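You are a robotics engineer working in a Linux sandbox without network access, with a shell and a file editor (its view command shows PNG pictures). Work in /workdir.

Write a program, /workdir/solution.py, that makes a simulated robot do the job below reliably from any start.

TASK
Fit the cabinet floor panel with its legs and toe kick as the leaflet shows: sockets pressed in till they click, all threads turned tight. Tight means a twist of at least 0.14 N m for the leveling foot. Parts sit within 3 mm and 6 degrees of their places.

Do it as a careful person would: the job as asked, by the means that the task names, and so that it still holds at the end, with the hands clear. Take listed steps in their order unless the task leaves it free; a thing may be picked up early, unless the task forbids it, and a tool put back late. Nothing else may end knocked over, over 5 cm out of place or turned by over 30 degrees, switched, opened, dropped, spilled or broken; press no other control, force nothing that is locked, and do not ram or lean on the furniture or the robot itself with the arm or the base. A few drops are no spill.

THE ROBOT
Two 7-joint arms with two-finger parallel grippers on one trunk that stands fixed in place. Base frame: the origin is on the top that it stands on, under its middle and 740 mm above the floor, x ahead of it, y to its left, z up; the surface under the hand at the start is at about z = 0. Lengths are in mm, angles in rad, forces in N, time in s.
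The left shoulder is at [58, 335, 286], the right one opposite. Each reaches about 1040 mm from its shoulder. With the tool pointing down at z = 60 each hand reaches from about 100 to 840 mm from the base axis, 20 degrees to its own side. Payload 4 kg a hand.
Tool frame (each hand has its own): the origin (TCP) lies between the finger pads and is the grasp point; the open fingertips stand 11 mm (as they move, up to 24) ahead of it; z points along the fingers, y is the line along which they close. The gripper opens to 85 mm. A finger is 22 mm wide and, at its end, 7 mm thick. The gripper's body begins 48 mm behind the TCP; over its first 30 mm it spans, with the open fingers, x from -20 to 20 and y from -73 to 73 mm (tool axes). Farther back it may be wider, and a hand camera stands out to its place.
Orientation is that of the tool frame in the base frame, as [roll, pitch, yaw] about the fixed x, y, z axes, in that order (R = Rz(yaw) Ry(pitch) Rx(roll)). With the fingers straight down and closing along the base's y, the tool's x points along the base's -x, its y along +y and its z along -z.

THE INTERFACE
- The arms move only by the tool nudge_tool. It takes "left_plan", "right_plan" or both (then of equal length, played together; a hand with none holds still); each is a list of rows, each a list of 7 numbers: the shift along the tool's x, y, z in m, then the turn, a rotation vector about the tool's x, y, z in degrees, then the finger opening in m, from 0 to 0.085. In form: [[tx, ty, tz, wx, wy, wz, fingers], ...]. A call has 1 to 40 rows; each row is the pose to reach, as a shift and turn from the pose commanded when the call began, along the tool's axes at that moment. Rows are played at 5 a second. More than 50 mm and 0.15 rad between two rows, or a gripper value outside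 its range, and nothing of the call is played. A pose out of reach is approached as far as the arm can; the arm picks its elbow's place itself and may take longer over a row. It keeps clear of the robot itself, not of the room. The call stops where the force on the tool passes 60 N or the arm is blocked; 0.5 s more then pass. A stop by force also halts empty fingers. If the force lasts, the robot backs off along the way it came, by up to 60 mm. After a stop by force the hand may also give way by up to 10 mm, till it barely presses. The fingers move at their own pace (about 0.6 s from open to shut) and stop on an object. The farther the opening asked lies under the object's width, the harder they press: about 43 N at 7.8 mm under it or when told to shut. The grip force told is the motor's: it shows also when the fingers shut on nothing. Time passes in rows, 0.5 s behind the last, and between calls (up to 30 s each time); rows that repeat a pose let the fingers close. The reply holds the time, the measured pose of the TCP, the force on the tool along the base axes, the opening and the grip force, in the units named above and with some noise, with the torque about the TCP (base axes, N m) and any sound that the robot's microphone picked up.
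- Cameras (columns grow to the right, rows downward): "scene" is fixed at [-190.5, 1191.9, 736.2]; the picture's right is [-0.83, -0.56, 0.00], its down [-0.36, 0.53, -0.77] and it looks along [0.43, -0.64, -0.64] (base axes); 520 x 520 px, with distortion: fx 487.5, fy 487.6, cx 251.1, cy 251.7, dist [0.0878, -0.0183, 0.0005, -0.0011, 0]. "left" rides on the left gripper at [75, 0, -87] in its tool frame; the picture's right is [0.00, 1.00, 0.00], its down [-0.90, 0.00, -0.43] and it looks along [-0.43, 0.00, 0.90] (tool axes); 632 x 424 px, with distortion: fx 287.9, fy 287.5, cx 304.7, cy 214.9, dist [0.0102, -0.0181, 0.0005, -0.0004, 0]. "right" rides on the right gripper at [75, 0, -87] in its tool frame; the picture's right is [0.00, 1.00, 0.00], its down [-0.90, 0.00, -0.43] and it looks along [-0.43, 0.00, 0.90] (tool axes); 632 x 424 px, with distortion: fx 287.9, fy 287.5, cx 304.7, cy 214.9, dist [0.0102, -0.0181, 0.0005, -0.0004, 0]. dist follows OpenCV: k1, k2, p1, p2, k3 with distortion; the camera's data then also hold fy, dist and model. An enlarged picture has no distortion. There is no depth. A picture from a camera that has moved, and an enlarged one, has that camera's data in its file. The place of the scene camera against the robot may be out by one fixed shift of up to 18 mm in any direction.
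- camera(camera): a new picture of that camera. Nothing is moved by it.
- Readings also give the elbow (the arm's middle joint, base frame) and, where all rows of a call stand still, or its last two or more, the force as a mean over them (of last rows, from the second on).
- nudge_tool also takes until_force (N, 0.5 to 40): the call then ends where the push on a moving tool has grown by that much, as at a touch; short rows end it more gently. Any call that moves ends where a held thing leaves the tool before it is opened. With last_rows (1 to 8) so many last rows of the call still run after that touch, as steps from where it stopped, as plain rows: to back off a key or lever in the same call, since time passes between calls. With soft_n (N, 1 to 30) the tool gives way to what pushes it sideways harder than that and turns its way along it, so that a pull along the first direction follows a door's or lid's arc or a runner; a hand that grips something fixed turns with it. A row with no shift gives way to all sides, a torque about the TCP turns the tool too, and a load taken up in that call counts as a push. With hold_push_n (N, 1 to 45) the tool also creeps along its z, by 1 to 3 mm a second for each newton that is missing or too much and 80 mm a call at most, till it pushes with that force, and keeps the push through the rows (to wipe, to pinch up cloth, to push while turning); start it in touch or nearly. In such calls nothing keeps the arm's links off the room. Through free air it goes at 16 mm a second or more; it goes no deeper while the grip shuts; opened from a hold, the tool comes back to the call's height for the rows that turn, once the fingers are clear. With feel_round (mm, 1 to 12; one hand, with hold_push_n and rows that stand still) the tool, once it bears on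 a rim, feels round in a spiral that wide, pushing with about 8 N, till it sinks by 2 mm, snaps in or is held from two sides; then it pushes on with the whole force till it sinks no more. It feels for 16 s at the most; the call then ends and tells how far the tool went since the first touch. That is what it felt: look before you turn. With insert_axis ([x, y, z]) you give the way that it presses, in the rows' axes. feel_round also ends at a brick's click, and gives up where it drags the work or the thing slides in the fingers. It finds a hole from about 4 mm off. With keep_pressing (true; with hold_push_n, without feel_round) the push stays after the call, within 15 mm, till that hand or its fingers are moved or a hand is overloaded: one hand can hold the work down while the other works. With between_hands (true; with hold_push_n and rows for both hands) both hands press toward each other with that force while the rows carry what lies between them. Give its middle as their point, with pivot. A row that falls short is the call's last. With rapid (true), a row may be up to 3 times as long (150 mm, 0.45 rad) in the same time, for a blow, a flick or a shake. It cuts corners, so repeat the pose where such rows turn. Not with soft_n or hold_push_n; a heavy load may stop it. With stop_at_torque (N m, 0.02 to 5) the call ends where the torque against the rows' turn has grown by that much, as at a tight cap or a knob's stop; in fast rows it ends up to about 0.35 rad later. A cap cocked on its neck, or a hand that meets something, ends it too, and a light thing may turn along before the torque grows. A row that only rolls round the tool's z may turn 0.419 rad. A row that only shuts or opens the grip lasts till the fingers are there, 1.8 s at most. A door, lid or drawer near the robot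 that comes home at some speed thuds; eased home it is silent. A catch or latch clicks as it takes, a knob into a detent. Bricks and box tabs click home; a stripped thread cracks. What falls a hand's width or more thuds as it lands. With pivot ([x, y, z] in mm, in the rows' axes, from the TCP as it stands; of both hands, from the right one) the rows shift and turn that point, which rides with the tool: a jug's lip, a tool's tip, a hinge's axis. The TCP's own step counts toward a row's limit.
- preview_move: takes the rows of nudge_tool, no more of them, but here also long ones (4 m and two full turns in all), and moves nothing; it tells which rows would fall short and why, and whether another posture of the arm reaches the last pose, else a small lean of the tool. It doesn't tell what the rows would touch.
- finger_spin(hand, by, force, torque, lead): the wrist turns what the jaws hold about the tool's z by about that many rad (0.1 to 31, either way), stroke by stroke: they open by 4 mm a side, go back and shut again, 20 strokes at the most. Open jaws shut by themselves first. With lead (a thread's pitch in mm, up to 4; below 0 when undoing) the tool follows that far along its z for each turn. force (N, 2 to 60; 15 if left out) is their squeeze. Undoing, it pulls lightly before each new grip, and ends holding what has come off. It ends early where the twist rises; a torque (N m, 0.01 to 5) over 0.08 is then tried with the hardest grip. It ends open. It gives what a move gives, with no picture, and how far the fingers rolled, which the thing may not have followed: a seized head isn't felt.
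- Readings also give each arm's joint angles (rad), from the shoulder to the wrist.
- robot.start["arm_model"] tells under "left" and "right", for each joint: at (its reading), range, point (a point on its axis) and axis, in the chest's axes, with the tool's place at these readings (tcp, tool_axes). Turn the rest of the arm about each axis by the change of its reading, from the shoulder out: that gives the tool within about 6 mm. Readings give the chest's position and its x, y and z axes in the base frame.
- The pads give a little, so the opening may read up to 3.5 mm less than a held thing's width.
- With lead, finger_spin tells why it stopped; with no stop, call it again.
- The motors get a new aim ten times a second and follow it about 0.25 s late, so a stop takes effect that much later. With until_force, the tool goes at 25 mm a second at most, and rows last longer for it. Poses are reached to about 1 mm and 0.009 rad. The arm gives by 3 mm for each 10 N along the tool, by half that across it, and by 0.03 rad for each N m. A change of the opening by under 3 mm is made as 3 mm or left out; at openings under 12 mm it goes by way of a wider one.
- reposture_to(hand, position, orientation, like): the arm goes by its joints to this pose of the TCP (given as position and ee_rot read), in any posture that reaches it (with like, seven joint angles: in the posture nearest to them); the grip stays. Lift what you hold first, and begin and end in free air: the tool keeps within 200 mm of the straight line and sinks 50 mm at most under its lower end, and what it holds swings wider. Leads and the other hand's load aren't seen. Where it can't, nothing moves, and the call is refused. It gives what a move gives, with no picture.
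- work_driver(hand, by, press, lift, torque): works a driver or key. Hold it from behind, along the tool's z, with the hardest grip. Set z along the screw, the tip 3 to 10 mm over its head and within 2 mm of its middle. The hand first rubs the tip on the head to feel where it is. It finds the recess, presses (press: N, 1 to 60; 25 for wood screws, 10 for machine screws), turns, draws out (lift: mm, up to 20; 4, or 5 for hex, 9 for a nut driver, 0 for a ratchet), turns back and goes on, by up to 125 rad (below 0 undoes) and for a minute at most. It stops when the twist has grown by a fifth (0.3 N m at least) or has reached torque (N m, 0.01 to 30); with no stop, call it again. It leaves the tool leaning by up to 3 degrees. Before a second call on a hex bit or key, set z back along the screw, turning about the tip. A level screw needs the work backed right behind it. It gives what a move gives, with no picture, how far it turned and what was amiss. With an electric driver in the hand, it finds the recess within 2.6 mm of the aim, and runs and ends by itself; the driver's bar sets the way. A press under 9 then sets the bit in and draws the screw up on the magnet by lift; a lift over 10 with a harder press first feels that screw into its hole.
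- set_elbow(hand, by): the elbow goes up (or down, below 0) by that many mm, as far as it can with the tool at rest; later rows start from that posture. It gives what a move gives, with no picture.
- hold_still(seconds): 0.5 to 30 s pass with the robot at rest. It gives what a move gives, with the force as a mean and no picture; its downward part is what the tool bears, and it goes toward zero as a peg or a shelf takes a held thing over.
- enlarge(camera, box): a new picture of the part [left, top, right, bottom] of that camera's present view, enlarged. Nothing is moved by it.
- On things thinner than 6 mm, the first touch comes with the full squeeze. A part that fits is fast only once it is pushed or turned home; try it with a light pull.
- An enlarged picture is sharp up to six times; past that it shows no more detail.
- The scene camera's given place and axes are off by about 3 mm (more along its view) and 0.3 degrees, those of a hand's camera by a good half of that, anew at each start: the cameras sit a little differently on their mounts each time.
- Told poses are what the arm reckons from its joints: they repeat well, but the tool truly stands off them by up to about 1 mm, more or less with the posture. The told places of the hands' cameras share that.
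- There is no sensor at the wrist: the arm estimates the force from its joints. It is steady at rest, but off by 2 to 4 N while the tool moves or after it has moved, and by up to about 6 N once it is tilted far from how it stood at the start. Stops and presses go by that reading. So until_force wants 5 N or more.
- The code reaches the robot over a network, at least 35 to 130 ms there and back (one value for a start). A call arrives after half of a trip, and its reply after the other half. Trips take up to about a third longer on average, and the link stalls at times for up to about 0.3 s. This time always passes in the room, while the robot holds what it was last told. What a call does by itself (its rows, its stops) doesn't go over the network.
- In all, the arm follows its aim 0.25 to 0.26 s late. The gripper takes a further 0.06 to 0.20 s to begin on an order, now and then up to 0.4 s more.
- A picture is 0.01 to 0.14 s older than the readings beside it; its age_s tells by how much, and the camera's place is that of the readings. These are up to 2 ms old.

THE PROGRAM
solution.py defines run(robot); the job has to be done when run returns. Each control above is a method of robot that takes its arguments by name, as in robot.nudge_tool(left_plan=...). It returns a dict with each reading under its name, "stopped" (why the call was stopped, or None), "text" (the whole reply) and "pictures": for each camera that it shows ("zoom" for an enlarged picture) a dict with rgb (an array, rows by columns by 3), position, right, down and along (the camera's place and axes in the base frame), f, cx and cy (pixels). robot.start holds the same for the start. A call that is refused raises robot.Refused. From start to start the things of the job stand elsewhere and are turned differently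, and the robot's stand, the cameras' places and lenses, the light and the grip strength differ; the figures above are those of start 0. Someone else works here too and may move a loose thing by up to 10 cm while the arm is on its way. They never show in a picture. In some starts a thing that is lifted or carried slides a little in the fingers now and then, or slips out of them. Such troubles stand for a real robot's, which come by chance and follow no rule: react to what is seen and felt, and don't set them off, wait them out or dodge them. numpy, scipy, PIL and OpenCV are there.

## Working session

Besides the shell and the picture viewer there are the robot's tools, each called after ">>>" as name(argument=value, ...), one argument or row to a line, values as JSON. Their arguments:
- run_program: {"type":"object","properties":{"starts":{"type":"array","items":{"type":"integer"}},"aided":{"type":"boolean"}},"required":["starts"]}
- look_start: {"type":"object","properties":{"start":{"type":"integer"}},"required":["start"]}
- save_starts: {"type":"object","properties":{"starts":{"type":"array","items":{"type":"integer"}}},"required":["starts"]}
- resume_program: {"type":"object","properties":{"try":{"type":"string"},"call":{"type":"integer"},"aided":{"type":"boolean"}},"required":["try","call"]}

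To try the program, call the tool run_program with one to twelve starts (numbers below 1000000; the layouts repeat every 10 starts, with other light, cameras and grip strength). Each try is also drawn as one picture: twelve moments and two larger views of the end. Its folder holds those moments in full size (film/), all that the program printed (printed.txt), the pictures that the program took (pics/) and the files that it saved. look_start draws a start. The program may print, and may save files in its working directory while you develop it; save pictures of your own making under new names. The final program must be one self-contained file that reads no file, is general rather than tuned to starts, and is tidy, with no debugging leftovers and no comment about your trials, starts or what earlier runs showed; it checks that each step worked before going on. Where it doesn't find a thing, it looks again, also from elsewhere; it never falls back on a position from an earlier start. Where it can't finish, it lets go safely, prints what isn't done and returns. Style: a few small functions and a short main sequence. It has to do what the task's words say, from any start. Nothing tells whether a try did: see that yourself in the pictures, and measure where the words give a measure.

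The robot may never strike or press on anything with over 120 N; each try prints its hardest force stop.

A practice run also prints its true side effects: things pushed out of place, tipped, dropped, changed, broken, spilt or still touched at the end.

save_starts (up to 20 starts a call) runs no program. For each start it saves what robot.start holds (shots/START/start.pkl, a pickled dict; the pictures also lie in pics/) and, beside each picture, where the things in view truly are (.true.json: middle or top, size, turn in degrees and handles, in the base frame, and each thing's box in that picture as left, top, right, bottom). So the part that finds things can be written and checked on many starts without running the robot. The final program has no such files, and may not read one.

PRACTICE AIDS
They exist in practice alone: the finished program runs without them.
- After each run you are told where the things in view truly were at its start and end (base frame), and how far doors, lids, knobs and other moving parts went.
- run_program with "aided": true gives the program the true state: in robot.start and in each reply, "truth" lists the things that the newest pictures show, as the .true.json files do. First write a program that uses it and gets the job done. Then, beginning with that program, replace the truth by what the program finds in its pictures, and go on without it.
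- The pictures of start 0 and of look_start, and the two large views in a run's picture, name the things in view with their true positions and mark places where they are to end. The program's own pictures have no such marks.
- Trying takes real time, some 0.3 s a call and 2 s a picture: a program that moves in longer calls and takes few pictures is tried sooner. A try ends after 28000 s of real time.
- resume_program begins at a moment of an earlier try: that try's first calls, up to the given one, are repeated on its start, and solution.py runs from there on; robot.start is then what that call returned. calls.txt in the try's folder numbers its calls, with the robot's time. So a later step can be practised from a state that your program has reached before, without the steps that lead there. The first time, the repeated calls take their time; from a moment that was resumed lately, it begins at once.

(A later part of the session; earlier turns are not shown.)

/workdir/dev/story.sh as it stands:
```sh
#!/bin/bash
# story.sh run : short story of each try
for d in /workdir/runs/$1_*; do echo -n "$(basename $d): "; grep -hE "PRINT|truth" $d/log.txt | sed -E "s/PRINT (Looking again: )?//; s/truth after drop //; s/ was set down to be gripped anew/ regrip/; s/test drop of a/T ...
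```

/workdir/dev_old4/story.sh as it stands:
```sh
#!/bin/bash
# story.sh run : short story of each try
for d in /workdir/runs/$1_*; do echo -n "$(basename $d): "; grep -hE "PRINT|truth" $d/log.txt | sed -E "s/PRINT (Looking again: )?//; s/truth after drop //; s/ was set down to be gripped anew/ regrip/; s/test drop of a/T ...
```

>>> run_program(
  starts=[40,41,42,43,44,35,46,47,38,39],
  aided=true,
)

```text
start 40: the program ran to its end; ended at 970 s after 430 calls; force stops 0; side effects: none; picture: runs/029_start40/film.png
truly, at the start (base frame, mm): cabinet floor panel middle [256.0, 536.0, 10.0], turned -88.0 degrees; cabinet leg middle [394.0, 165.0, 47.0], turned -41.0 degrees; cabinet leg middle [424.0, 575.0, 47.0], turned 86.0 degrees; cabinet leg middle [340.0, 286.0, 47.0], turned -98.0 degrees; cabinet leg middle [254.0, 306.0, 47.0], turned 91.0 degrees; toe kick middle [300.0, 749.0, 52.0], turned 0.0 degrees; leg socket middle [40.0, 790.0, 21.0], turned -139.0 degrees; leveling foot middle [52.0, 605.0, 16.0], turned 13.0 degrees; leg socket middle [229.0, 904.0, 21.0], turned 117.0 degrees; leveling foot middle [426.0, 247.0, 16.0], turned -131.0 degrees; leg socket middle [328.0, 919.0, 21.0], turned -34.0 degrees; leveling foot middle [218.0, 210.0, 16.0], turned 117.0 degrees; leg socket middle [543.0, 790.0, 21.0], turned -108.0 degrees; leveling foot middle [531.0, 202.0, 16.0], turned -32.0 degrees; leaflet middle [554.0, 520.0, 133.0], turned -90.0 degrees; wall tile middle [405.0, 67.0, 5.0], turned -89.0 degrees
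truly, at the end (base frame, mm): cabinet floor panel middle [255.0, 535.0, 10.0], turned -88.0 degrees; cabinet leg middle [329.0, 643.0, 72.0], turned 33.0 degrees; cabinet leg middle [193.0, 429.0, 72.0], turned -68.0 degrees; cabinet leg middle [188.0, 640.0, 72.0], turned -34.0 degrees; cabinet leg middle [334.0, 432.0, 72.0], turned 49.0 degrees; toe kick middle [211.0, 607.0, 59.0], turned -47.0 degrees; leg socket middle [334.0, 432.0, 29.0], turned 147.0 degrees; leveling foot middle [52.0, 605.0, 16.0], turned 13.0 degrees; leg socket middle [186.0, 638.0, 29.0], turned 102.0 degrees; leveling foot middle [426.0, 247.0, 16.0], turned -131.0 degrees; leg socket middle [328.0, 642.0, 29.0], turned -33.0 degrees; leveling foot middle [218.0, 210.0, 16.0], turned 117.0 degrees; leg socket middle [192.0, 429.0, 29.0], turned 146.0 degrees; leveling foot middle [531.0, 202.0, 16.0], turned -32.0 degrees
Giving up: the toe kick is out of reach.
Not done: 4 x foot to fit, the toe kick to fit, 4 x foot to tighten.

start 41: the program ran to its end; ended at 792 s after 371 calls; force stops 0; side effects: none; picture: runs/029_start41/film.png
truly, at the start (base frame, mm): cabinet floor panel middle [342.0, 93.0, 10.0], turned -92.0 degrees; cabinet leg middle [125.0, 48.0, 47.0], turned -108.0 degrees; cabinet leg middle [382.0, -270.0, 47.0], turned -125.0 degrees; cabinet leg middle [210.0, -259.0, 47.0], turned 54.0 degrees; cabinet leg middle [564.0, -250.0, 47.0], turned 47.0 degrees; toe kick middle [350.0, 299.0, 52.0], turned 0.0 degrees; leg socket middle [569.0, 337.0, 21.0], turned -106.0 degrees; leveling foot middle [126.0, -186.0, 16.0], turned -57.0 degrees; leg socket middle [170.0, 432.0, 21.0], turned -172.0 degrees; leveling foot middle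 [113.0, -50.0, 16.0], turned 137.0 degrees; leg socket middle [456.0, 446.0, 21.0], turned -55.0 degrees; leveling foot middle [444.0, -147.0, 16.0], turned -63.0 degrees; leg socket middle [283.0, 470.0, 21.0], turned 112.0 degrees; leveling foot middle [301.0, -180.0, 16.0], turned -136.0 degrees; leaflet middle [593.0, 48.0, 133.0], turned -89.0 degrees; bumper tin middle [425.0, 585.0, 10.0], turned -90.0 degrees
truly, at the end (base frame, mm): cabinet floor panel middle [342.0, 92.0, 10.0], turned -92.0 degrees; cabinet leg middle [279.0, 199.0, 72.0], turned -127.0 degrees; cabinet leg middle [414.0, -15.0, 72.0], turned -95.0 degrees; cabinet leg middle [421.0, 194.0, 72.0], turned 58.0 degrees; toe kick middle [325.0, 252.0, 58.0], turned -51.0 degrees; leg socket middle [272.0, -10.0, 29.0], turned 135.0 degrees; leveling foot middle [126.0, -186.0, 16.0], turned -57.0 degrees; leg socket middle [279.0, 199.0, 29.0], turned 83.0 degrees; leveling foot middle [113.0, -50.0, 16.0], turned 137.0 degrees; leg socket middle [414.0, -15.0, 29.0], turned -100.0 degrees; leveling foot middle [444.0, -147.0, 16.0], turned -63.0 degrees; leg socket middle [421.0, 195.0, 29.0], turned 7.0 degrees; leveling foot middle [301.0, -180.0, 16.0], turned -136.0 degrees; teal box middle [140.0, 800.0, 2.0], turned -90.0 degrees; teal box right side middle [140.0, 679.0, 2.0], turned to 0.0 degrees (shut 90.0, open 0.0); teal box front wall middle [29.0, 800.0, 2.0], turned to -0.0 degrees (shut 90.0, open 0.0)
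truly, parts that move: teal box right side turns from 90 (shut) to 0 (open) degrees: 0 at the start, 0 to 0 on the way, 0 at the end; teal box right back ear turns from 90 (shut) to 0 (open) degrees: 0 at the start, 0 to 0 on the way, 0 at the end; teal box back wall turns from 90 (shut) to 0 (open) degrees: -0 at the start, -0 to -0 on the way, -0 at the end; teal box lid turns from 90 (shut) to 0 (open) degrees: 0 at the start, 0 to 0 on the way, 0 at the end; teal box front wall turns from 90 (shut) to 0 (open) degrees: -0 at the start, -0 to -0 on the way, -0 at the end; teal box lid flap turns from 90 (shut) to 0 (open) degrees: 0 at the start, 0 to 0 on the way, 0 at the end; teal box left lid wing turns from 90 (shut) to 0 (open) degrees: 0 at the start, 0 to 0 on the way, 0 at the end; teal box right front ear turns from 90 (shut) to 0 (open) degrees: -0 at the start, -0 to -0 on the way, -0 at the end
Giving up: the toe kick is nowhere to be seen.
Not done: 4 x foot to fit, the toe kick to fit, 4 x foot to tighten.

start 42: the program ran to its end; ended at 451 s after 240 calls; force stops 0; side effects: none; picture: runs/029_start42/film.png
truly, at the start (base frame, mm): cabinet floor panel middle [317.0, -6.0, 10.0], turned -91.0 degrees; cabinet leg middle [339.0, -395.0, 47.0], turned 149.0 degrees; cabinet leg middle [148.0, -111.0, 47.0], turned -30.0 degrees; cabinet leg middle [471.0, 27.0, 47.0], turned 9.0 degrees; cabinet leg middle [211.0, -223.0, 47.0], turned 140.0 degrees; toe kick middle [350.0, 199.0, 52.0], turned 0.0 degrees; leg socket middle [176.0, 344.0, 21.0], turned 140.0 degrees; leveling foot middle [191.0, -335.0, 16.0], turned -164.0 degrees; leg socket middle [381.0, 296.0, 21.0], turned -25.0 degrees; leveling foot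 middle [324.0, -263.0, 16.0], turned -81.0 degrees; leg socket middle [481.0, 290.0, 21.0], turned -155.0 degrees; leveling foot middle [457.0, -276.0, 16.0], turned -111.0 degrees; leg socket middle [420.0, 385.0, 21.0], turned -105.0 degrees; leveling foot middle [418.0, -376.0, 16.0], turned -161.0 degrees; leaflet middle [604.0, -30.0, 133.0], turned -90.0 degrees; bumper tin middle [425.0, 485.0, 10.0], turned -90.0 degrees
truly, at the end (base frame, mm): cabinet floor panel middle [310.0, -13.0, 10.0], turned -88.0 degrees; cabinet leg middle [389.0, -116.0, 72.0], turned -72.0 degrees; cabinet leg middle [248.0, -120.0, 72.0], turned -4.0 degrees; cabinet leg middle [383.0, 95.0, 72.0], turned -173.0 degrees; toe kick middle [158.0, 4.0, 32.0], turned 88.0 degrees; leg socket middle [390.0, -115.0, 29.0], turned -172.0 degrees; leveling foot middle [191.0, -335.0, 16.0], turned -164.0 degrees; leg socket middle [248.0, -120.0, 29.0], turned -82.0 degrees; leveling foot middle [324.0, -263.0, 16.0], turned -81.0 degrees; leg socket middle [382.0, 94.0, 29.0], turned 88.0 degrees; leveling foot middle [457.0, -276.0, 16.0], turned -111.0 degrees; leveling foot middle [418.0, -376.0, 16.0], turned -161.0 degrees; teal box middle [140.0, 700.0, 2.0], turned -90.0 degrees; teal box left side middle [140.0, 821.0, 2.0], turned to 0.0 degrees (shut 90.0, open 0.0); teal box front wall middle [29.0, 700.0, 2.0], turned to -0.0 degrees (shut 90.0, open 0.0); teal box back wall middle [252.0, 700.0, 2.0], turned to -0.0 degrees (shut 90.0, open 0.0)
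truly, parts that move: teal box back wall turns from 90 (shut) to 0 (open) degrees: -0 at the start, -0 to -0 on the way, -0 at the end; teal box front wall turns from 90 (shut) to 0 (open) degrees: -0 at the start, -0 to -0 on the way, -0 at the end; teal box right lid wing turns from 90 (shut) to 0 (open) degrees: 0 at the start, 0 to 0 on the way, 0 at the end; teal box lid turns from 90 (shut) to 0 (open) degrees: 0 at the start, 0 to 0 on the way, 0 at the end; teal box left lid wing turns from 90 (shut) to 0 (open) degrees: 0 at the start, 0 to 0 on the way, 0 at the end; teal box right side turns from 90 (shut) to 0 (open) degrees: 0 at the start, 0 to 0 on the way, 0 at the end; teal box wall top turns from 90 (shut) to 0 (open) degrees: -0 at the start, -0 to -0 on the way, -0 at the end; teal box left back ear turns from 90 (shut) to 0 (open) degrees: 0 at the start, 0 to 0 on the way, 0 at the end
Not done: 4 x foot to fit, 4 x foot to tighten.

start 43: the program ran to its end; ended at 1118 s after 513 calls; force stops 0; side effects: none; picture: runs/029_start43/film.png
truly, at the start (base frame, mm): cabinet floor panel middle [364.0, -22.0, 10.0], turned -89.0 degrees; cabinet leg middle [453.0, -227.0, 47.0], turned 119.0 degrees; cabinet leg middle [371.0, -223.0, 47.0], turned -89.0 degrees; cabinet leg middle [541.0, -335.0, 47.0], turned -61.0 degrees; cabinet leg middle [202.0, -213.0, 47.0], turned -81.0 degrees; toe kick middle [350.0, 199.0, 52.0], turned 0.0 degrees; leg socket middle [280.0, 283.0, 21.0], turned 103.0 degrees; leveling foot middle [156.0, 10.0, 16.0], turned -127.0 degrees; leg socket middle [387.0, 312.0, 21.0], turned -177.0 degrees; leveling foot middle [268.0, -271.0, 16.0], turned -94.0 degrees; leg socket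 middle [168.0, 335.0, 21.0], turned -147.0 degrees; leveling foot middle [314.0, -348.0, 16.0], turned 84.0 degrees; leg socket middle [572.0, 312.0, 21.0], turned -94.0 degrees; leveling foot middle [390.0, -349.0, 16.0], turned -103.0 degrees; leaflet middle [604.0, -30.0, 133.0], turned -90.0 degrees; wall tile middle [455.0, -483.0, 5.0], turned -89.0 degrees
truly, at the end (base frame, mm): cabinet floor panel middle [366.0, -21.0, 10.0], turned -89.0 degrees; cabinet leg middle [300.0, -127.0, 72.0], turned 119.0 degrees; cabinet leg middle [298.0, 83.0, 72.0], turned -40.0 degrees; cabinet leg middle [442.0, -125.0, 72.0], turned -47.0 degrees; cabinet leg middle [440.0, 85.0, 72.0], turned -32.0 degrees; toe kick middle [286.0, -22.0, 65.0], turned -89.0 degrees; leg socket middle [440.0, 85.0, 29.0], turned 13.0 degrees; leveling foot middle [156.0, 10.0, 16.0], turned -127.0 degrees; leg socket middle [298.0, 83.0, 29.0], turned 110.0 degrees; leveling foot middle [268.0, -271.0, 16.0], turned -94.0 degrees; leg socket middle [443.0, -125.0, 29.0], turned -73.0 degrees; leveling foot middle [314.0, -348.0, 16.0], turned 84.0 degrees; leg socket middle [301.0, -127.0, 29.0], turned -109.0 degrees; leveling foot middle [390.0, -349.0, 16.0], turned -103.0 degrees; teal box middle [140.0, 700.0, 2.0], turned -90.0 degrees; teal box left side middle [140.0, 821.0, 2.0], turned to 0.0 degrees (shut 90.0, open 0.0)
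truly, parts that move: teal box front wall turns from 90 (shut) to 0 (open) degrees: -0 at the start, -0 to -0 on the way, -0 at the end; teal box right lid wing turns from 90 (shut) to 0 (open) degrees: 0 at the start, 0 to 0 on the way, 0 at the end; teal box lid turns from 90 (shut) to 0 (open) degrees: 0 at the start, 0 to 0 on the way, 0 at the end; teal box left lid wing turns from 90 (shut) to 0 (open) degrees: 0 at the start, 0 to 0 on the way, 0 at the end; teal box back wall turns from 90 (shut) to 0 (open) degrees: -0 at the start, -0 to -0 on the way, -0 at the end; teal box right side turns from 90 (shut) to 0 (open) degrees: 0 at the start, 0 to 0 on the way, 0 at the end; teal box left back ear turns from 90 (shut) to 0 (open) degrees: 0 at the start, 0 to 0 on the way, 0 at the end; teal box left side turns from 90 (shut) to 0 (open) degrees: 0 at the start, 0 to 0 on the way, 0 at the end
Not done: 4 x foot to fit, 4 x foot to tighten.

start 44: the program ran to its end; ended at 607 s after 310 calls; force stops 0; side effects: none; picture: runs/029_start44/film.png
truly, at the start (base frame, mm): cabinet floor panel middle [355.0, -42.0, 10.0], turned -83.0 degrees; cabinet leg middle [105.0, -179.0, 47.0], turned 24.0 degrees; cabinet leg middle [478.0, -369.0, 47.0], turned 155.0 degrees; cabinet leg middle [180.0, -160.0, 47.0], turned 149.0 degrees; toe kick middle [350.0, 199.0, 52.0], turned 0.0 degrees; leg socket middle [355.0, 360.0, 21.0], turned -14.0 degrees; leveling foot middle [222.0, -280.0, 16.0], turned -19.0 degrees; leg socket middle [113.0, 194.0, 21.0], turned -170.0 degrees; leveling foot middle [402.0, -303.0, 16.0], turned 93.0 degrees; leg socket middle [432.0, 279.0, 21.0], turned 5.0 degrees; leveling foot middle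 [325.0, -290.0, 16.0], turned 119.0 degrees; leg socket middle [458.0, 360.0, 21.0], turned 87.0 degrees; leveling foot middle [328.0, -381.0, 16.0], turned 110.0 degrees; leaflet middle [604.0, -30.0, 133.0], turned -90.0 degrees; wall tile middle [455.0, -483.0, 5.0], turned -89.0 degrees; wall tile middle [375.0, -483.0, 5.0], turned -88.0 degrees
truly, at the end (base frame, mm): cabinet floor panel middle [355.0, -42.0, 10.0], turned -83.0 degrees; cabinet leg middle [443.0, -136.0, 72.0], turned -175.0 degrees; cabinet leg middle [417.0, 72.0, 72.0], turned 149.0 degrees; cabinet leg middle [277.0, 54.0, 72.0], turned -33.0 degrees; toe kick middle [276.0, -53.0, 65.0], turned -83.0 degrees; leveling foot middle [222.0, -280.0, 16.0], turned -19.0 degrees; leg socket middle [443.0, -137.0, 29.0], turned 69.0 degrees; leveling foot middle [402.0, -303.0, 16.0], turned 93.0 degrees; leg socket middle [417.0, 72.0, 29.0], turned 5.0 degrees; leveling foot middle [325.0, -290.0, 16.0], turned 119.0 degrees; leg socket middle [276.0, 54.0, 29.0], turned -18.0 degrees; leveling foot middle [328.0, -381.0, 16.0], turned 110.0 degrees; teal box middle [140.0, 700.0, 2.0], turned -90.0 degrees; teal box left side middle [140.0, 821.0, 2.0], turned to 0.0 degrees (shut 90.0, open 0.0); teal box front wall middle [29.0, 700.0, 2.0], turned to -0.0 degrees (shut 90.0, open 0.0); teal box back wall middle [252.0, 700.0, 2.0], turned to -0.0 degrees (shut 90.0, open 0.0)
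truly, parts that move: teal box back wall turns from 90 (shut) to 0 (open) degrees: -0 at the start, -0 to -0 on the way, -0 at the end; teal box right side turns from 90 (shut) to 0 (open) degrees: 0 at the start, 0 to 0 on the way, 0 at the end; teal box front wall turns from 90 (shut) to 0 (open) degrees: -0 at the start, -0 to -0 on the way, -0 at the end; teal box right lid wing turns from 90 (shut) to 0 (open) degrees: 0 at the start, 0 to 0 on the way, 0 at the end; teal box left lid wing turns from 90 (shut) to 0 (open) degrees: 0 at the start, 0 to 0 on the way, 0 at the end; teal box wall top turns from 90 (shut) to 0 (open) degrees: -0 at the start, -0 to -0 on the way, -0 at the end; teal box left side turns from 90 (shut) to 0 (open) degrees: 0 at the start, 0 to 0 on the way, 0 at the end
Not done: 4 x foot to fit, 4 x foot to tighten.

start 35: the program ran to its end; ended at 514 s after 273 calls; force stops 0; side effects: none; picture: runs/029_start35/film.png
truly, at the start (base frame, mm): cabinet floor panel middle [339.0, -61.0, 10.0], turned -90.0 degrees; cabinet leg middle [337.0, -308.0, 47.0], turned -17.0 degrees; cabinet leg middle [261.0, -305.0, 47.0], turned -103.0 degrees; cabinet leg middle [202.0, -374.0, 47.0], turned 72.0 degrees; cabinet leg middle [434.0, -253.0, 47.0], turned 136.0 degrees; toe kick middle [350.0, 199.0, 52.0], turned 0.0 degrees; leg socket middle [177.0, 322.0, 21.0], turned 149.0 degrees; leveling foot middle [155.0, -151.0, 16.0], turned 107.0 degrees; leg socket middle [145.0, -18.0, 21.0], turned 25.0 degrees; leveling foot middle [367.0, -376.0, 16.0], turned 105.0 degrees; leg socket middle [334.0, 338.0, 21.0], turned 150.0 degrees; leveling foot middle [65.0, -160.0, 16.0], turned -153.0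 degrees; leg socket middle [542.0, 308.0, 21.0], turned 165.0 degrees; leveling foot middle [530.0, -335.0, 16.0], turned -56.0 degrees; leaflet middle [604.0, -30.0, 133.0], turned -90.0 degrees; wall tile middle [455.0, -483.0, 5.0], turned -89.0 degrees
truly, at the end (base frame, mm): cabinet floor panel middle [340.0, -62.0, 10.0], turned -90.0 degrees; cabinet leg middle [416.0, 42.0, 72.0], turned 44.0 degrees; cabinet leg middle [415.0, -167.0, 72.0], turned -73.0 degrees; cabinet leg middle [273.0, -167.0, 72.0], turned 117.0 degrees; cabinet leg middle [274.0, 43.0, 72.0], turned 178.0 degrees; toe kick middle [260.0, -62.0, 65.0], turned -90.0 degrees; leg socket middle [415.0, -167.0, 29.0], turned -153.0 degrees; leveling foot middle [155.0, -151.0, 16.0], turned 107.0 degrees; leg socket middle [273.0, -166.0, 29.0], turned 25.0 degrees; leveling foot middle [367.0, -376.0, 16.0], turned 105.0 degrees; leg socket middle [416.0, 43.0, 29.0], turned 105.0 degrees; leveling foot middle [65.0, -160.0, 16.0], turned -153.0 degrees; leg socket middle [274.0, 44.0, 29.0], turned 149.0 degrees; leveling foot middle [530.0, -335.0, 16.0], turned -56.0 degrees; teal box middle [140.0, 700.0, 2.0], turned -90.0 degrees; teal box back wall middle [252.0, 700.0, 2.0], turned to -0.0 degrees (shut 90.0, open 0.0)
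truly, parts that move: teal box right side turns from 90 (shut) to 0 (open) degrees: 0 at the start, 0 to 0 on the way, 0 at the end; teal box front wall turns from 90 (shut) to 0 (open) degrees: -0 at the start, -0 to -0 on the way, -0 at the end; teal box right lid wing turns from 90 (shut) to 0 (open) degrees: 0 at the start, 0 to 0 on the way, 0 at the end; teal box lid turns from 90 (shut) to 0 (open) degrees: 0 at the start, 0 to 0 on the way, 0 at the end; teal box left lid wing turns from 90 (shut) to 0 (open) degrees: 0 at the start, 0 to 0 on the way, 0 at the end; teal box back wall turns from 90 (shut) to 0 (open) degrees: -0 at the start, -0 to -0 on the way, -0 at the end; teal box right front ear turns from 90 (shut) to 0 (open) degrees: -0 at the start, -0 to -0 on the way, -0 at the end
Not done: 4 x foot to fit, 4 x foot to tighten.

start 46: the program ran to its end; ended at 633 s after 316 calls; force stops 0; side effects: none; picture: runs/029_start46/film.png
truly, at the start (base frame, mm): cabinet floor panel middle [333.0, 199.0, 10.0], turned -91.0 degrees; cabinet leg middle [127.0, 192.0, 47.0], turned 7.0 degrees; cabinet leg middle [430.0, -32.0, 47.0], turned 51.0 degrees; cabinet leg middle [244.0, 2.0, 47.0], turned 29.0 degrees; cabinet leg middle [328.0, -39.0, 47.0], turned 95.0 degrees; toe kick middle [350.0, 399.0, 52.0], turned 0.0 degrees; leg socket middle [278.0, 516.0, 21.0], turned 178.0 degrees; leveling foot middle [103.0, -162.0, 16.0], turned -63.0 degrees; leg socket middle [401.0, 594.0, 21.0], turned 7.0 degrees; leveling foot middle [249.0, -139.0, 16.0], turned 161.0 degrees; leg socket middle [397.0, 479.0, 21.0], turned -180.0 degrees; leveling foot middle [108.0, 14.0, 16.0], turned -23.0 degrees; leg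 socket middle [504.0, 534.0, 21.0], turned -116.0 degrees; leveling foot middle [592.0, -103.0, 16.0], turned 28.0 degrees; bumper tin middle [425.0, 685.0, 10.0], turned -90.0 degrees; wax carton middle [357.0, 685.0, 9.0], turned -88.0 degrees
truly, at the end (base frame, mm): cabinet floor panel middle [333.0, 198.0, 10.0], turned -91.0 degrees; cabinet leg middle [269.0, 304.0, 72.0], turned 22.0 degrees; cabinet leg middle [265.0, 94.0, 72.0], turned 52.0 degrees; cabinet leg middle [406.0, 91.0, 72.0], turned 59.0 degrees; cabinet leg middle [411.0, 300.0, 72.0], turned 125.0 degrees; toe kick middle [253.0, 199.0, 65.0], turned -91.0 degrees; leg socket middle [265.0, 94.0, 29.0], turned 74.0 degrees; leveling foot middle [103.0, -162.0, 16.0], turned -63.0 degrees; leg socket middle [407.0, 91.0, 29.0], turned -75.0 degrees; leveling foot middle [249.0, -139.0, 16.0], turned 161.0 degrees; leg socket middle [269.0, 304.0, 29.0], turned 30.0 degrees; leveling foot middle [108.0, 14.0, 16.0], turned -23.0 degrees; leg socket middle [411.0, 301.0, 29.0], turned -87.0 degrees; leveling foot middle [592.0, -103.0, 16.0], turned 28.0 degrees; teal box right side middle [140.0, 779.0, 2.0], turned to 0.0 degrees (shut 90.0, open 0.0); hinge pack middle [215.0, 685.0, 11.0], turned -87.0 degrees
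truly, parts that move: teal box right side turns from 90 (shut) to 0 (open) degrees: 0 at the start, 0 to 0 on the way, 0 at the end; teal box right lid wing turns from 90 (shut) to 0 (open) degrees: 0 at the start, 0 to 0 on the way, 0 at the end; teal box lid turns from 90 (shut) to 0 (open) degrees: 0 at the start, 0 to 0 on the way, 0 at the end; teal box right front ear turns from 90 (shut) to 0 (open) degrees: -0 at the start, -0 to -0 on the way, -0 at the end
Not done: 4 x foot to fit, 4 x foot to tighten.

start 47: the program ran to its end; ended at 548 s after 281 calls; force stops 0; side effects: none; picture: runs/029_start47/film.png
truly, at the start (base frame, mm): cabinet floor panel middle [320.0, 167.0, 10.0], turned -89.0 degrees; cabinet leg middle [104.0, -35.0, 47.0], turned 143.0 degrees; cabinet leg middle [189.0, -29.0, 47.0], turned 3.0 degrees; cabinet leg middle [152.0, 98.0, 47.0], turned 8.0 degrees; cabinet leg middle [469.0, -136.0, 47.0], turned 96.0 degrees; toe kick middle [350.0, 399.0, 52.0], turned 0.0 degrees; leg socket middle [252.0, 492.0, 21.0], turned 24.0 degrees; leveling foot middle [37.0, -109.0, 16.0], turned 52.0 degrees; leg socket middle [102.0, 514.0, 21.0], turned 50.0 degrees; leveling foot middle [229.0, -97.0, 16.0], turned 61.0 degrees; leg socket middle [316.0, 580.0, 21.0], turned 175.0 degrees; leveling foot middle [400.0, -82.0, 16.0], turned 66.0 degrees; leg socket middle [580.0, 446.0, 21.0], turned 9.0 degrees; leveling foot middle [566.0, -118.0, 16.0], turned -63.0 degrees; leaflet middle [604.0, 170.0, 133.0], turned -90.0 degrees; wax carton middle [357.0, 685.0, 9.0], turned -88.0 degrees
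truly, at the end (base frame, mm): cabinet floor panel middle [318.0, 165.0, 10.0], turned -89.0 degrees; cabinet leg middle [249.0, 268.0, 72.0], turned 158.0 degrees; cabinet leg middle [392.0, 272.0, 72.0], turned 34.0 degrees; cabinet leg middle [396.0, 62.0, 72.0], turned 24.0 degrees; cabinet leg middle [254.0, 58.0, 72.0], turned 120.0 degrees; toe kick middle [238.0, 162.0, 65.0], turned -89.0 degrees; leg socket middle [396.0, 62.0, 29.0], turned -80.0 degrees; leveling foot middle [37.0, -109.0, 16.0], turned 52.0 degrees; leg socket middle [249.0, 269.0, 29.0], turned -39.0 degrees; leveling foot middle [229.0, -97.0, 16.0], turned 61.0 degrees; leveling foot middle [400.0, -82.0, 16.0], turned 66.0 degrees; leg socket middle [391.0, 272.0, 29.0], turned -140.0 degrees; teal box right side middle [140.0, 779.0, 2.0], turned to 0.0 degrees (shut 90.0, open 0.0); hinge pack middle [215.0, 685.0, 11.0], turned -87.0 degrees; teal box right front ear middle [28.0, 779.0, 2.0], turned to -0.0 degrees (shut 90.0, open 0.0); teal box right back ear middle [251.0, 779.0, 2.0], turned to 0.0 degrees (shut 90.0, open 0.0)
truly, parts that move: teal box right side turns from 90 (shut) to 0 (open) degrees: 0 at the start, 0 to 0 on the way, 0 at the end; teal box right lid wing turns from 90 (shut) to 0 (open) degrees: 0 at the start, 0 to 0 on the way, 0 at the end; teal box lid turns from 90 (shut) to 0 (open) degrees: 0 at the start, 0 to 0 on the way, 0 at the end; teal box right front ear turns from 90 (shut) to 0 (open) degrees: -0 at the start, -0 to -0 on the way, -0 at the end; teal box right back ear turns from 90 (shut) to 0 (open) degrees: 0 at the start, 0 to 0 on the way, 0 at the end; teal box back wall turns from 90 (shut) to 0 (open) degrees: -0 at the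 start, -0 to -0 on the way, -0 at the end
Not done: 4 x foot to fit, 4 x foot to tighten.

start 38: the program ran to its end; ended at 415 s after 239 calls; force stops 0; side effects: none; picture: runs/029_start38/film.png
truly, at the start (base frame, mm): cabinet floor panel middle [308.0, 377.0, 10.0], turned -93.0 degrees; cabinet leg middle [254.0, 163.0, 47.0], turned 150.0 degrees; cabinet leg middle [403.0, 17.0, 47.0], turned 15.0 degrees; cabinet leg middle [570.0, 117.0, 47.0], turned 17.0 degrees; cabinet leg middle [596.0, 47.0, 47.0], turned 26.0 degrees; toe kick middle [335.0, 584.0, 46.0], turned 180.0 degrees; leg socket middle [139.0, 682.0, 21.0], turned 5.0 degrees; leveling foot middle [499.0, 99.0, 16.0], turned 84.0 degrees; leg socket middle [229.0, 697.0, 21.0], turned 121.0 degrees; leveling foot middle [19.0, 174.0, 16.0], turned -71.0 degrees; leg socket middle [411.0, 779.0, 21.0], turned -121.0 degrees; leveling foot middle [190.0, 50.0, 16.0], turned -58.0 degrees; leg socket middle [548.0, 740.0, 21.0], turned -174.0 degrees; leveling foot middle [400.0, 156.0, 16.0], turned -136.0 degrees; wall tile middle [375.0, -83.0, 5.0], turned -88.0 degrees; wall tile middle [455.0, -83.0, 5.0], turned -89.0 degrees
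truly, at the end (base frame, mm): cabinet floor panel middle [308.0, 378.0, 10.0], turned -93.0 degrees; cabinet leg middle [378.0, 270.0, 72.0], turned 179.0 degrees; cabinet leg middle [390.0, 479.0, 72.0], turned 88.0 degrees; cabinet leg middle [236.0, 277.0, 72.0], turned 91.0 degrees; cabinet leg middle [248.0, 487.0, 72.0], turned 94.0 degrees; toe kick middle [228.0, 382.0, 65.0], turned -94.0 degrees; leg socket middle [236.0, 277.0, 29.0], turned -102.0 degrees; leveling foot middle [499.0, 99.0, 16.0], turned 84.0 degrees; leg socket middle [249.0, 487.0, 29.0], turned 30.0 degrees; leveling foot middle [19.0, 174.0, 16.0], turned -71.0 degrees; leg socket middle [378.0, 269.0, 29.0], turned 163.0 degrees; leveling foot middle [190.0, 50.0, 16.0], turned -58.0 degrees; leg socket middle [390.0, 479.0, 29.0], turned 168.0 degrees; leveling foot middle [400.0, 156.0, 16.0], turned -136.0 degrees; hinge pack middle [215.0, 885.0, 11.0], turned -87.0 degrees; pin carton middle [290.0, 885.0, 10.0], turned -94.0 degrees
truly, parts that move: teal box right side turns from 90 (shut) to 0 (open) degrees: 0 at the start, 0 to 0 on the way, 0 at the end
Not done: 4 x foot to fit, 4 x foot to tighten.

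start 39: the program ran to its end; ended at 594 s after 288 calls; force stops 0; side effects: none; picture: runs/029_start39/film.png
truly, at the start (base frame, mm): cabinet floor panel middle [364.0, -23.0, 10.0], turned -93.0 degrees; cabinet leg middle [130.0, -223.0, 47.0], turned -62.0 degrees; cabinet leg middle [399.0, -274.0, 47.0], turned 82.0 degrees; cabinet leg middle [93.0, -83.0, 47.0], turned 90.0 degrees; cabinet leg middle [450.0, -226.0, 47.0], turned -3.0 degrees; toe kick middle [350.0, 199.0, 52.0], turned 0.0 degrees; leg socket middle [152.0, 357.0, 21.0], turned -82.0 degrees; leveling foot middle [218.0, -229.0, 16.0], turned 10.0 degrees; leg socket middle [143.0, 237.0, 21.0], turned 95.0 degrees; leveling foot middle [331.0, -268.0, 16.0], turned -141.0 degrees; leg socket middle [418.0, 303.0, 21.0], turned 41.0 degrees; leveling foot middle [273.0, -374.0, 16.0], turned 92.0 degrees; leg socket middle [601.0, 270.0, 21.0], turned 64.0 degrees; leveling foot middle [617.0, -311.0, 16.0], turned 111.0 degrees; leaflet middle [604.0, -30.0, 133.0], turned -90.0 degrees; bumper tin middle [425.0, 485.0, 10.0], turned -90.0 degrees
truly, at the end (base frame, mm): cabinet floor panel middle [371.0, -19.0, 10.0], turned -95.0 degrees; cabinet leg middle [456.0, 78.0, 72.0], turned -110.0 degrees; cabinet leg middle [295.0, -116.0, 72.0], turned 107.0 degrees; cabinet leg middle [436.0, -131.0, 72.0], turned 133.0 degrees; cabinet leg middle [315.0, 93.0, 72.0], turned 3.0 degrees; toe kick middle [291.0, -10.0, 65.0], turned -96.0 degrees; leg socket middle [456.0, 78.0, 29.0], turned 141.0 degrees; leveling foot middle [218.0, -229.0, 16.0], turned 10.0 degrees; leg socket middle [437.0, -131.0, 29.0], turned 166.0 degrees; leveling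 foot middle [331.0, -268.0, 16.0], turned -141.0 degrees; leg socket middle [314.0, 91.0, 29.0], turned -20.0 degrees; leveling foot middle [273.0, -374.0, 16.0], turned 92.0 degrees; leg socket middle [295.0, -118.0, 29.0], turned -43.0 degrees; leveling foot middle [617.0, -311.0, 16.0], turned 111.0 degrees; teal box middle [140.0, 700.0, 2.0], turned -90.0 degrees; teal box left side middle [140.0, 821.0, 2.0], turned to 0.0 degrees (shut 90.0, open 0.0)
truly, parts that move: teal box left side turns from 90 (shut) to 0 (open) degrees: 0 at the start, 0 to 0 on the way, 0 at the end; teal box right lid wing turns from 90 (shut) to 0 (open) degrees: 0 at the start, 0 to 0 on the way, 0 at the end; teal box left lid wing turns from 90 (shut) to 0 (open) degrees: 0 at the start, 0 to 0 on the way, 0 at the end; teal box lid turns from 90 (shut) to 0 (open) degrees: 0 at the start, 0 to 0 on the way, 0 at the end; teal box left back ear turns from 90 (shut) to 0 (open) degrees: 0 at the start, 0 to 0 on the way, 0 at the end; teal box back wall turns from 90 (shut) to 0 (open) degrees: -0 at the start, -0 to -0 on the way, -0 at the end
Not done: 4 x foot to fit, 4 x foot to tighten.
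```

```bash
cd /workdir; dev/story.sh 029 600 | grep -v '^$' | sed 's/Not done.*//'; for s in 42 40 43; do echo $s; awk '/DROP/{f=1} f' runs/029_start$s/log.txt | grep -E "find_kick|plan_kick|lower" | cut -c1-190; done
```

```text
029_start35: [354] [(kick, [388, 37, 46], 35)] [354] TD toe kick. [432] the toe kick regrip. [514] 
029_start38: [332] [(kick, [319, 451, 46], 35)] [332] TD toe kick. [415] 
029_start39: [390] [(kick, [298, 75, 53], 25)] [390] TD toe kick. [468] the toe kick regrip. [594] 
029_start40: [157] socket moved?. [321] SLIP. [442] leg regrip. [567] leg regrip. [677] leg regrip. [863] [(kick, [211, 607, 59], 14)] [863] TD toe kick. [963] Giving up: the toe kick is out of reach. [970] 
029_start41: [285] SLIP. [385] leg regrip. [500] leg regrip. [650] [(kick, [325, 252, 58], 24)] [650] TD toe kick. [781] Giving up: the toe kick is nowhere to be seen. [792] 
029_start42: [353] [(kick, [344, 90, 74], 27)] [353] TD toe kick. [451] 
029_start43: [111] socket moved?. [460] [(kick, [371, 87, 63], 70)] [460] TD toe kick. [527] SLIP. [583] the right arm found no way. [660] the toe kick regrip. [734] the toe kick regrip. [857] the toe kick regrip. [935] the toe kick regrip. [1029] the toe kick regrip. [1118] 
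029_start44: [343] [(kick, [256, -39, 49], 90)] [343] TD toe kick. [419] the left arm found no way. [517] the toe kick regrip. [607] 
029_start46: [355] [(kick, [240, 227, 49], 90)] [355] TD toe kick. [474] the toe kick regrip. [549] the toe kick regrip. [633] 
029_start47: [350] [(kick, [318, 277, 74], 31)] [350] TD toe kick. [424] the toe kick regrip. [548] 
42
[400] find_kick toe kick[321.9  72.1  19. ] yaw 226.0 tilt 36
[400] plan_kick True [315.6  65.6  93.2] right yaw -224 lean 0 w38 cost 10.0 -> [213.6  -3.8 103. ] right yaw -91 lean 0 w12 cost 1.7
[400] plan_kick True [315.6  65.6  93.2] right yaw -224 lean 0 w38 cost 10.0 -> [213.6  -3.8 103. ] right yaw -91 lean 0 w12 cost 1.7
[440] lower True off [-0.5  0.1 -1.5]
40
[908] find_kick None
[943] find_kick toe kick[  191.6 -1124.6     3. ] yaw 180.5 tilt 0.0
43
[507] find_kick toe kick[363.1  84.1  19. ] yaw 194.0 tilt -90
[507] plan_kick False [332.8 184.8  75. ] left yaw -166 lean 0 w44 cost 0.5 -> [530.7 304.6  60. ] left yaw 90 lean 0 w44 cost 0.5
[507] plan_kick False [332.8 184.8  75. ] left yaw -166 lean 0 w44 cost 0.5 -> [530.7 304.6  60. ] left yaw 90 lean 0 w44 cost 0.5
[569] find_kick toe kick[373.   85.7  19. ] yaw 189.0 tilt -90
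[569] plan_kick False [390.4 -17.8  73.4] right yaw -171 lean -30 w44 cost 39.9 -> [339.3 337.4  60. ] right yaw -50 lean -30 w44 cost 39.9
[569] plan_kick False [390.4 -17.8  73.4] right yaw -171 lean -30 w44 cost 39.9 -> [339.3 337.4  60. ] right yaw -50 lean -30 w44 cost 39.9
[618] find_kick toe kick[373.3  85.8  19. ] yaw 188.5 tilt -90
[618] plan_kick False [389.8 -17.9  73.4] right yaw -172 lean -30 w44 cost 439.5 -> [339.3 337.4  60. ] right yaw -50 lean -30 w44 cost 439.5
[618] plan_kick False [389.8 -17.9  73.4] right yaw -172 lean -30 w44 cost 439.5 -> [339.3 337.4  60. ] right yaw -50 lean -30 w44 cost 439.5
[703] find_kick toe kick[246.  292.3  -0. ] yaw 137.0 tilt 138
[703] plan_kick False [310.6 345.3  69.5] left yaw -133 lean 0 w38 cost 0.6 -> [456.5 321.4  60. ] left yaw -200 lean 0 w38 cost 0.6
[703] plan_kick False [310.6 345.3  69.5] left yaw -133 lean 0 w38 cost 0.6 -> [456.5 321.4  60. ] left yaw -200 lean 0 w38 cost 0.6
[775] find_kick toe kick[377.6 357.4   0. ] yaw 250.5 tilt -90
[819] plan_kick False [474.9 317.7  56. ] left yaw -110 lean 0 w44 cost 3.1 -> [320.7 304.6  60. ] left yaw 90 lean 0 w44 cost 3.1
[819] plan_kick False [474.9 317.7  56. ] left yaw -110 lean 0 w44 cost 3.1 -> [320.7 304.6  60. ] left yaw 90 lean 0 w44 cost 3.1
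[898] find_kick toe kick[424.5 301.9   0. ] yaw 270.0 tilt -90
[898] plan_kick False [319.5 296.9  56. ] left yaw 90 lean 0 w44 cost 2.1 -> [470.4 294.9  60. ] left yaw -110 lean 0 w44 cost 2.1
[898] plan_kick False [319.5 296.9  56. ] left yaw 90 lean 0 w44 cost 2.1 -> [470.4 294.9  60. ] left yaw -110 lean 0 w44 cost 2.1
[976] find_kick toe kick[368.2 329.6   0. ] yaw 70.0 tilt -90
[976] plan_kick False [466.  291.1  53.2] right yaw 70 lean -40 w44 cost 35.5 -> [217.5 194.1  60. ] right yaw -30 lean -40 w44 cost 35.5
[976] plan_kick False [466.  291.1  53.2] right yaw 70 lean -40 w44 cost 35.5 -> [217.5 194.1  60. ] right yaw -30 lean -40 w44 cost 35.5
[1072] find_kick toe kick[227.6 313.9   3. ] yaw -29.0 tilt 0.0
[1072] plan_kick True [227.6 313.9  87. ] right yaw -119 lean 0 w12 cost 7.9 -> [261.8 -22.2 103. ] right yaw -89 lean 0 w12 cost 1.9
[1072] plan_kick True [227.6 313.9  87. ] right yaw -119 lean 0 w12 cost 7.9 -> [261.8 -22.2 103. ] right yaw -89 lean 0 w12 cost 1.9
[1107] lower True off [-0.2 -0.3  3.5]
```

```bash
cd /workdir; cat dev/build.sh; wc -l dev/p*.py; cat dev/p5_job.py
```

```text
#!/bin/bash
cd /workdir
case $1 in
 stub) cat dev/p1_arm.py dev/p2_parts.py dev/p3_stub.py dev/p4_plan.py dev/p5_job.py dev/p9_log.py > solution.py;;
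 dev) cat dev/p1_arm.py dev/p2_parts.py dev/p3_see.py dev/p4_plan.py dev/p5_job.py dev/p9_log.py > solution.py;;
 drop) cat dev/p1_arm.py dev/p2_parts.py dev/p3_see.py dev/p4_plan.py dev/p5_job.py dev/p9_log.py dev/p9_drop.py > solution.py;;
 final) cat dev/p1_arm.py dev/p2_parts.py dev/p3_see.py dev/p4_plan.py dev/p5_job.py > solution.py;;
esac
python -c "import ast;ast.parse(open('solution.py').read())" && wc -l solution.py
  174 dev/p1_arm.py
  164 dev/p2_parts.py
  243 dev/p3_see.py
   94 dev/p3_stub.py
  361 dev/p4_plan.py
  245 dev/p5_job.py
   41 dev/p9_drop.py
   80 dev/p9_log.py
   19 dev/plotcase.py
   13 dev/plotlay.py
 1434 total


# ---------------------------------------------------------------- the steps

ATTEMPTS = 20


def feel_down(hand, p, R, force=7):
    """Sinks slowly toward p; tells whether something was touched on the way."""
    hand.move(p, R, step=5, until_force=force, may_stop=True)
    return hand.stopped


def ease_off(hand, beyond=0):
    """Rises until the hand no longer presses."""
    for _ in range(2):
        if hand.push > 5:
            hand.move(hand.p + ((hand.push - 2) / 2.7 + beyond) * UP, may_stop=True)


def let_go(hand):
    hand.load = None
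    ease_off(hand)
    hand.move(opening=hand.gap + SPARE)
    hand.move(hand.p + 60 * UP)


def sight(picture, thing, tolerance):
    """The thing as a close picture shows it, or None if it is not there."""
    fit, seen = refine([picture], thing, tolerance + 5)
    return seen if fit > CLOSE_FIT and norm(seen.p - thing.p) < tolerance else None


def sight_hole(job, hand, hole):
    """Looks at what is on top at a hole; gives how far that is off its known place, or None."""
    station = job.station(hole, job.holes[hole])
    seen = sight(Picture(hand), station, 8)
    if seen is None:
        return None
    job.holes[hole] = at_height(seen.p, 0)
    return seen.p - station.p


def pick(job, thing, grasp):
    """Goes to a thing, looking at it from afar and from near, grips it and lifts it."""
    hand, seen, p, R = grasp.hand, thing, grasp.p, grasp.R
    travel(job, hand, view_for_picking(p, R), R)
    hand.move(opening=grasp.width + SPARE)
    # A fallen thing may be half hidden from here, and be held less deep or across a narrower place than planned.
    fallen = bool(thing.tilt)
    for near in (False, True):
        if near:
            hand.move(p - 50 * R.apply(UP), R, step=25)
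        found = sight(Picture(hand), seen, 5 if near or fallen else 16)
        if not (found or fallen):
            raise Retry(f"a {thing.kind.name} is not where it was seen")
        seen = found or seen
        p, R = grasp.p + seen.p - thing.p, turn(seen.yaw - thing.yaw) * grasp.R
    if feel_down(hand, p, R, force=12) and norm(hand.p - p) > 14 * fallen:
        raise Retry(f"the fingers met something on the way to a {thing.kind.name}")
    narrowest = 8 if fallen else grasp.width - 4.5
    hand.move(opening=narrowest - 8)
    if not narrowest < hand.gap < grasp.width + 2.5:
        raise Retry(f"the fingers did not shut on a {thing.kind.name}")
    balls = thing.kind.balls
    hand.load = np.column_stack([R.inv().apply(seen.point(balls[:, :3]) - p), balls[:, 3]])
    hand.taken_with = replace(grasp, p=p, R=R)
    hand.move(hand.p + 70 * UP, step=25)


def set_down(job, grasp):
    """Lowers the held thing until it stands, and lets go."""
    travel(job, grasp.hand, grasp.p + 60 * UP, grasp.R)
    feel_down(grasp.hand, grasp.p - 45 * UP, grasp.R)
    let_go(grasp.hand)


def lower(hand, p, R, rim):
    """Lowers the held thing to p, feeling round if it lands on a rim that much higher; tells whether it went in."""
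    stuck = p[2] + min(0.7 * rim, 30)
    hand.move(p + (rim + 45) * UP, R, step=30)
    hand.move(p + (rim + 12) * UP, R, step=20)
    hand.clicked = False
    feel_down(hand, p - 15 * UP, R, force=8)
    for _ in range(1 + (rim > 10)):
        if hand.p[2] > stuck and not hand.clicked:
            hand.press(10, 3, feel_round=4)
    return hand.p[2] < stuck


def insert(job, kind, hole, grasp):
    """Puts the held part into its place. A foot's seat is too shallow to feel; screwing it down is its check."""
    hand, R = grasp.hand, grasp.R
    travel(job, hand, view_for_placing(grasp.p, R, grasp.lean), R)
    offset = sight_hole(job, hand, hole)
    if offset is None:
        raise Retry(f"the place for a {kind.name} is not where it was seen")
    p = grasp.p + offset
    went_in = lower(hand, p, R, kind.rim - kind.seat)
    if kind is SOCKET:
        hand.press(45, 10)
        went_in = hand.clicked or hand.p[2] < p[2] + 1
    if not went_in and kind is not FOOT:
        raise Retry(f"a {kind.name} did not go home")
    job.stacks[hole] += 1
    let_go(hand)


def fit_part(job, kind):
    part, hole, take, put = plan_part(job, kind)
    if not job.begun:
        job.begun, job.homes, job.stand = True, [other.p for other in job.loose], job.kick
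    job.loose.remove(part)
    pick(job, part, take)
    if hole is None:
        set_down(job, put)
        raise Retry(f"a {kind.name} was set down to be gripped anew")
    insert(job, kind, hole, put)


def fit_kick(job):
    """Slides the kick's clips down over the front legs."""
    ready, take, put = plan_kick(job)
    hand = take.hand
    pick(job, job.kick, take)
    if not ready:
        set_down(job, put)
        raise Retry("the toe kick was set down to be gripped anew")
    travel(job, hand, put.p + 120 * UP, put.R)
    if not lower(hand, put.p, put.R, KICK_RIM):
        raise Retry("the toe kick did not slide down")
    job.kick, job.kick_fitted = job.kick_place(), True
    let_go(hand)


def stroke(start, top, angle, force):
    """Presses the fingertips on a foot's top, turns it and comes back clear of it; gives the top's height."""
    hand, tips, downward = start.hand, fingertips(start.lean), start.R.inv().apply(-UP)
    turns = np.linspace(0, angle, int(np.ceil(angle / 8)) + 1)[:, None] * downward
    pressing = np.vstack([np.zeros((force // 10, 3)), turns])
    hand.move(start.p + (top - FOOT_TOP) * UP, start.R, may_stop=True)
    hand.play(0 * pressing, pressing, may_stop=True, hold_push_n=force, insert_axis=downward.tolist(),
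              pivot=tips.tolist())
    top = (hand.p + hand.R.apply(tips))[2]
    ease_off(hand, beyond=5)
    hand.play(0 * turns, -turns, may_stop=True, pivot=tips.tolist())
    return top


def screw_down(start, angle):
    """Turns a foot until it sinks no more, then tight; gives the top's height.

    The leg is loose in its socket, so only the push keeps it from turning along. Hence the last stroke presses hard,
    and a push on the spot sets the leg straight again.
    """
    top = (start.hand.p + start.hand.R.apply(fingertips(start.lean)))[2]
    per_turn = int(np.ceil(300 / angle))
    for force in (15, 30):
        tops = [np.inf] * per_turn + [top]
        while tops[-1 - per_turn] - top > PITCH / 3 and top > FOOT_TOP - 4:
            top = stroke(start, top, angle, force)
            tops.append(top)
        if top < FOOT_TOP + 2:
            break
    if abs(top - FOOT_TOP) < 3:
        stroke(start, top, 64, 45)
        stroke(start, top, 0, 45)
    return top


def tighten(job, hole):
    start, angle = plan_strokes(job, hole)
    hand, top = start.hand, np.nan
    travel(job, hand, start.p + 75 * UP, start.R)
    offset = sight_hole(job, hand, hole)
    if offset is not None:
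        start.p += offset
        hand.move(start.p + (FOOT_TRAVEL + 15) * UP, start.R, opening=TIPS_OPENING, step=20)
        if feel_down(hand, start.p - 4 * UP, start.R):
            top = screw_down(start, angle)
        hand.move(hand.p + 60 * UP)
    if abs(top - FOOT_TOP) < 3:
        job.tight.add(hole)
        return
    if not FOOT_TOP < top < FOOT_TOP + FOOT_TRAVEL - 2:
        job.stacks[hole] -= 1
    raise Retry("a foot did not run down its thread")


def next_step(job):
    """Does the next thing in the leaflet's order; tells whether there was one."""
    level = min(job.stacks)
    loose_feet = [i for i, n in enumerate(job.stacks) if n == len(KINDS) and i not in job.tight]
    if level == KINDS.index(FOOT) and not job.kick_fitted:
        fit_kick(job)
    elif loose_feet:
        tighten(job, loose_feet[0])
    elif level < len(KINDS):
        fit_part(job, KINDS[level])
    else:
        return False
    return True


def free_hands(job):
    """Puts back whatever is held and takes the hands up, clear of the work."""
    for hand in job.hands:
        if hand.load is not None:
            hand.move(hand.p + 70 * UP, step=25)
            set_down(job, hand.taken_with)
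        elif not hand.parked:
            let_go(hand)


def withdraw(job):
    for _ in range(3):
        with suppress(Retry):
            free_hands(job)
            park(job, job.hands)
            return


def report(job):
    undone = [f"{job.wanted(kind)} x {kind.name} to fit" for kind in KINDS if job.wanted(kind)]
    undone += ["the toe kick to fit"] * (not job.kick_fitted)
    undone += [f"{4 - len(job.tight)} x foot to tighten"] * (len(job.tight) < 4)
    print(f"Not done: {', '.join(undone)}." if undone else "Done.")


def run(robot):
    job = Job([Hand(robot, "right"), Hand(robot, "left")])
    for _ in range(ATTEMPTS):
        try:
            free_hands(job)
            survey(job)
            while next_step(job):
                pass
            break
        except Retry as trouble:
            print(f"Looking again: {trouble}.")
        except GiveUp as trouble:
            print(f"Giving up: {trouble}.")
            break
    withdraw(job)
    report(job)
```

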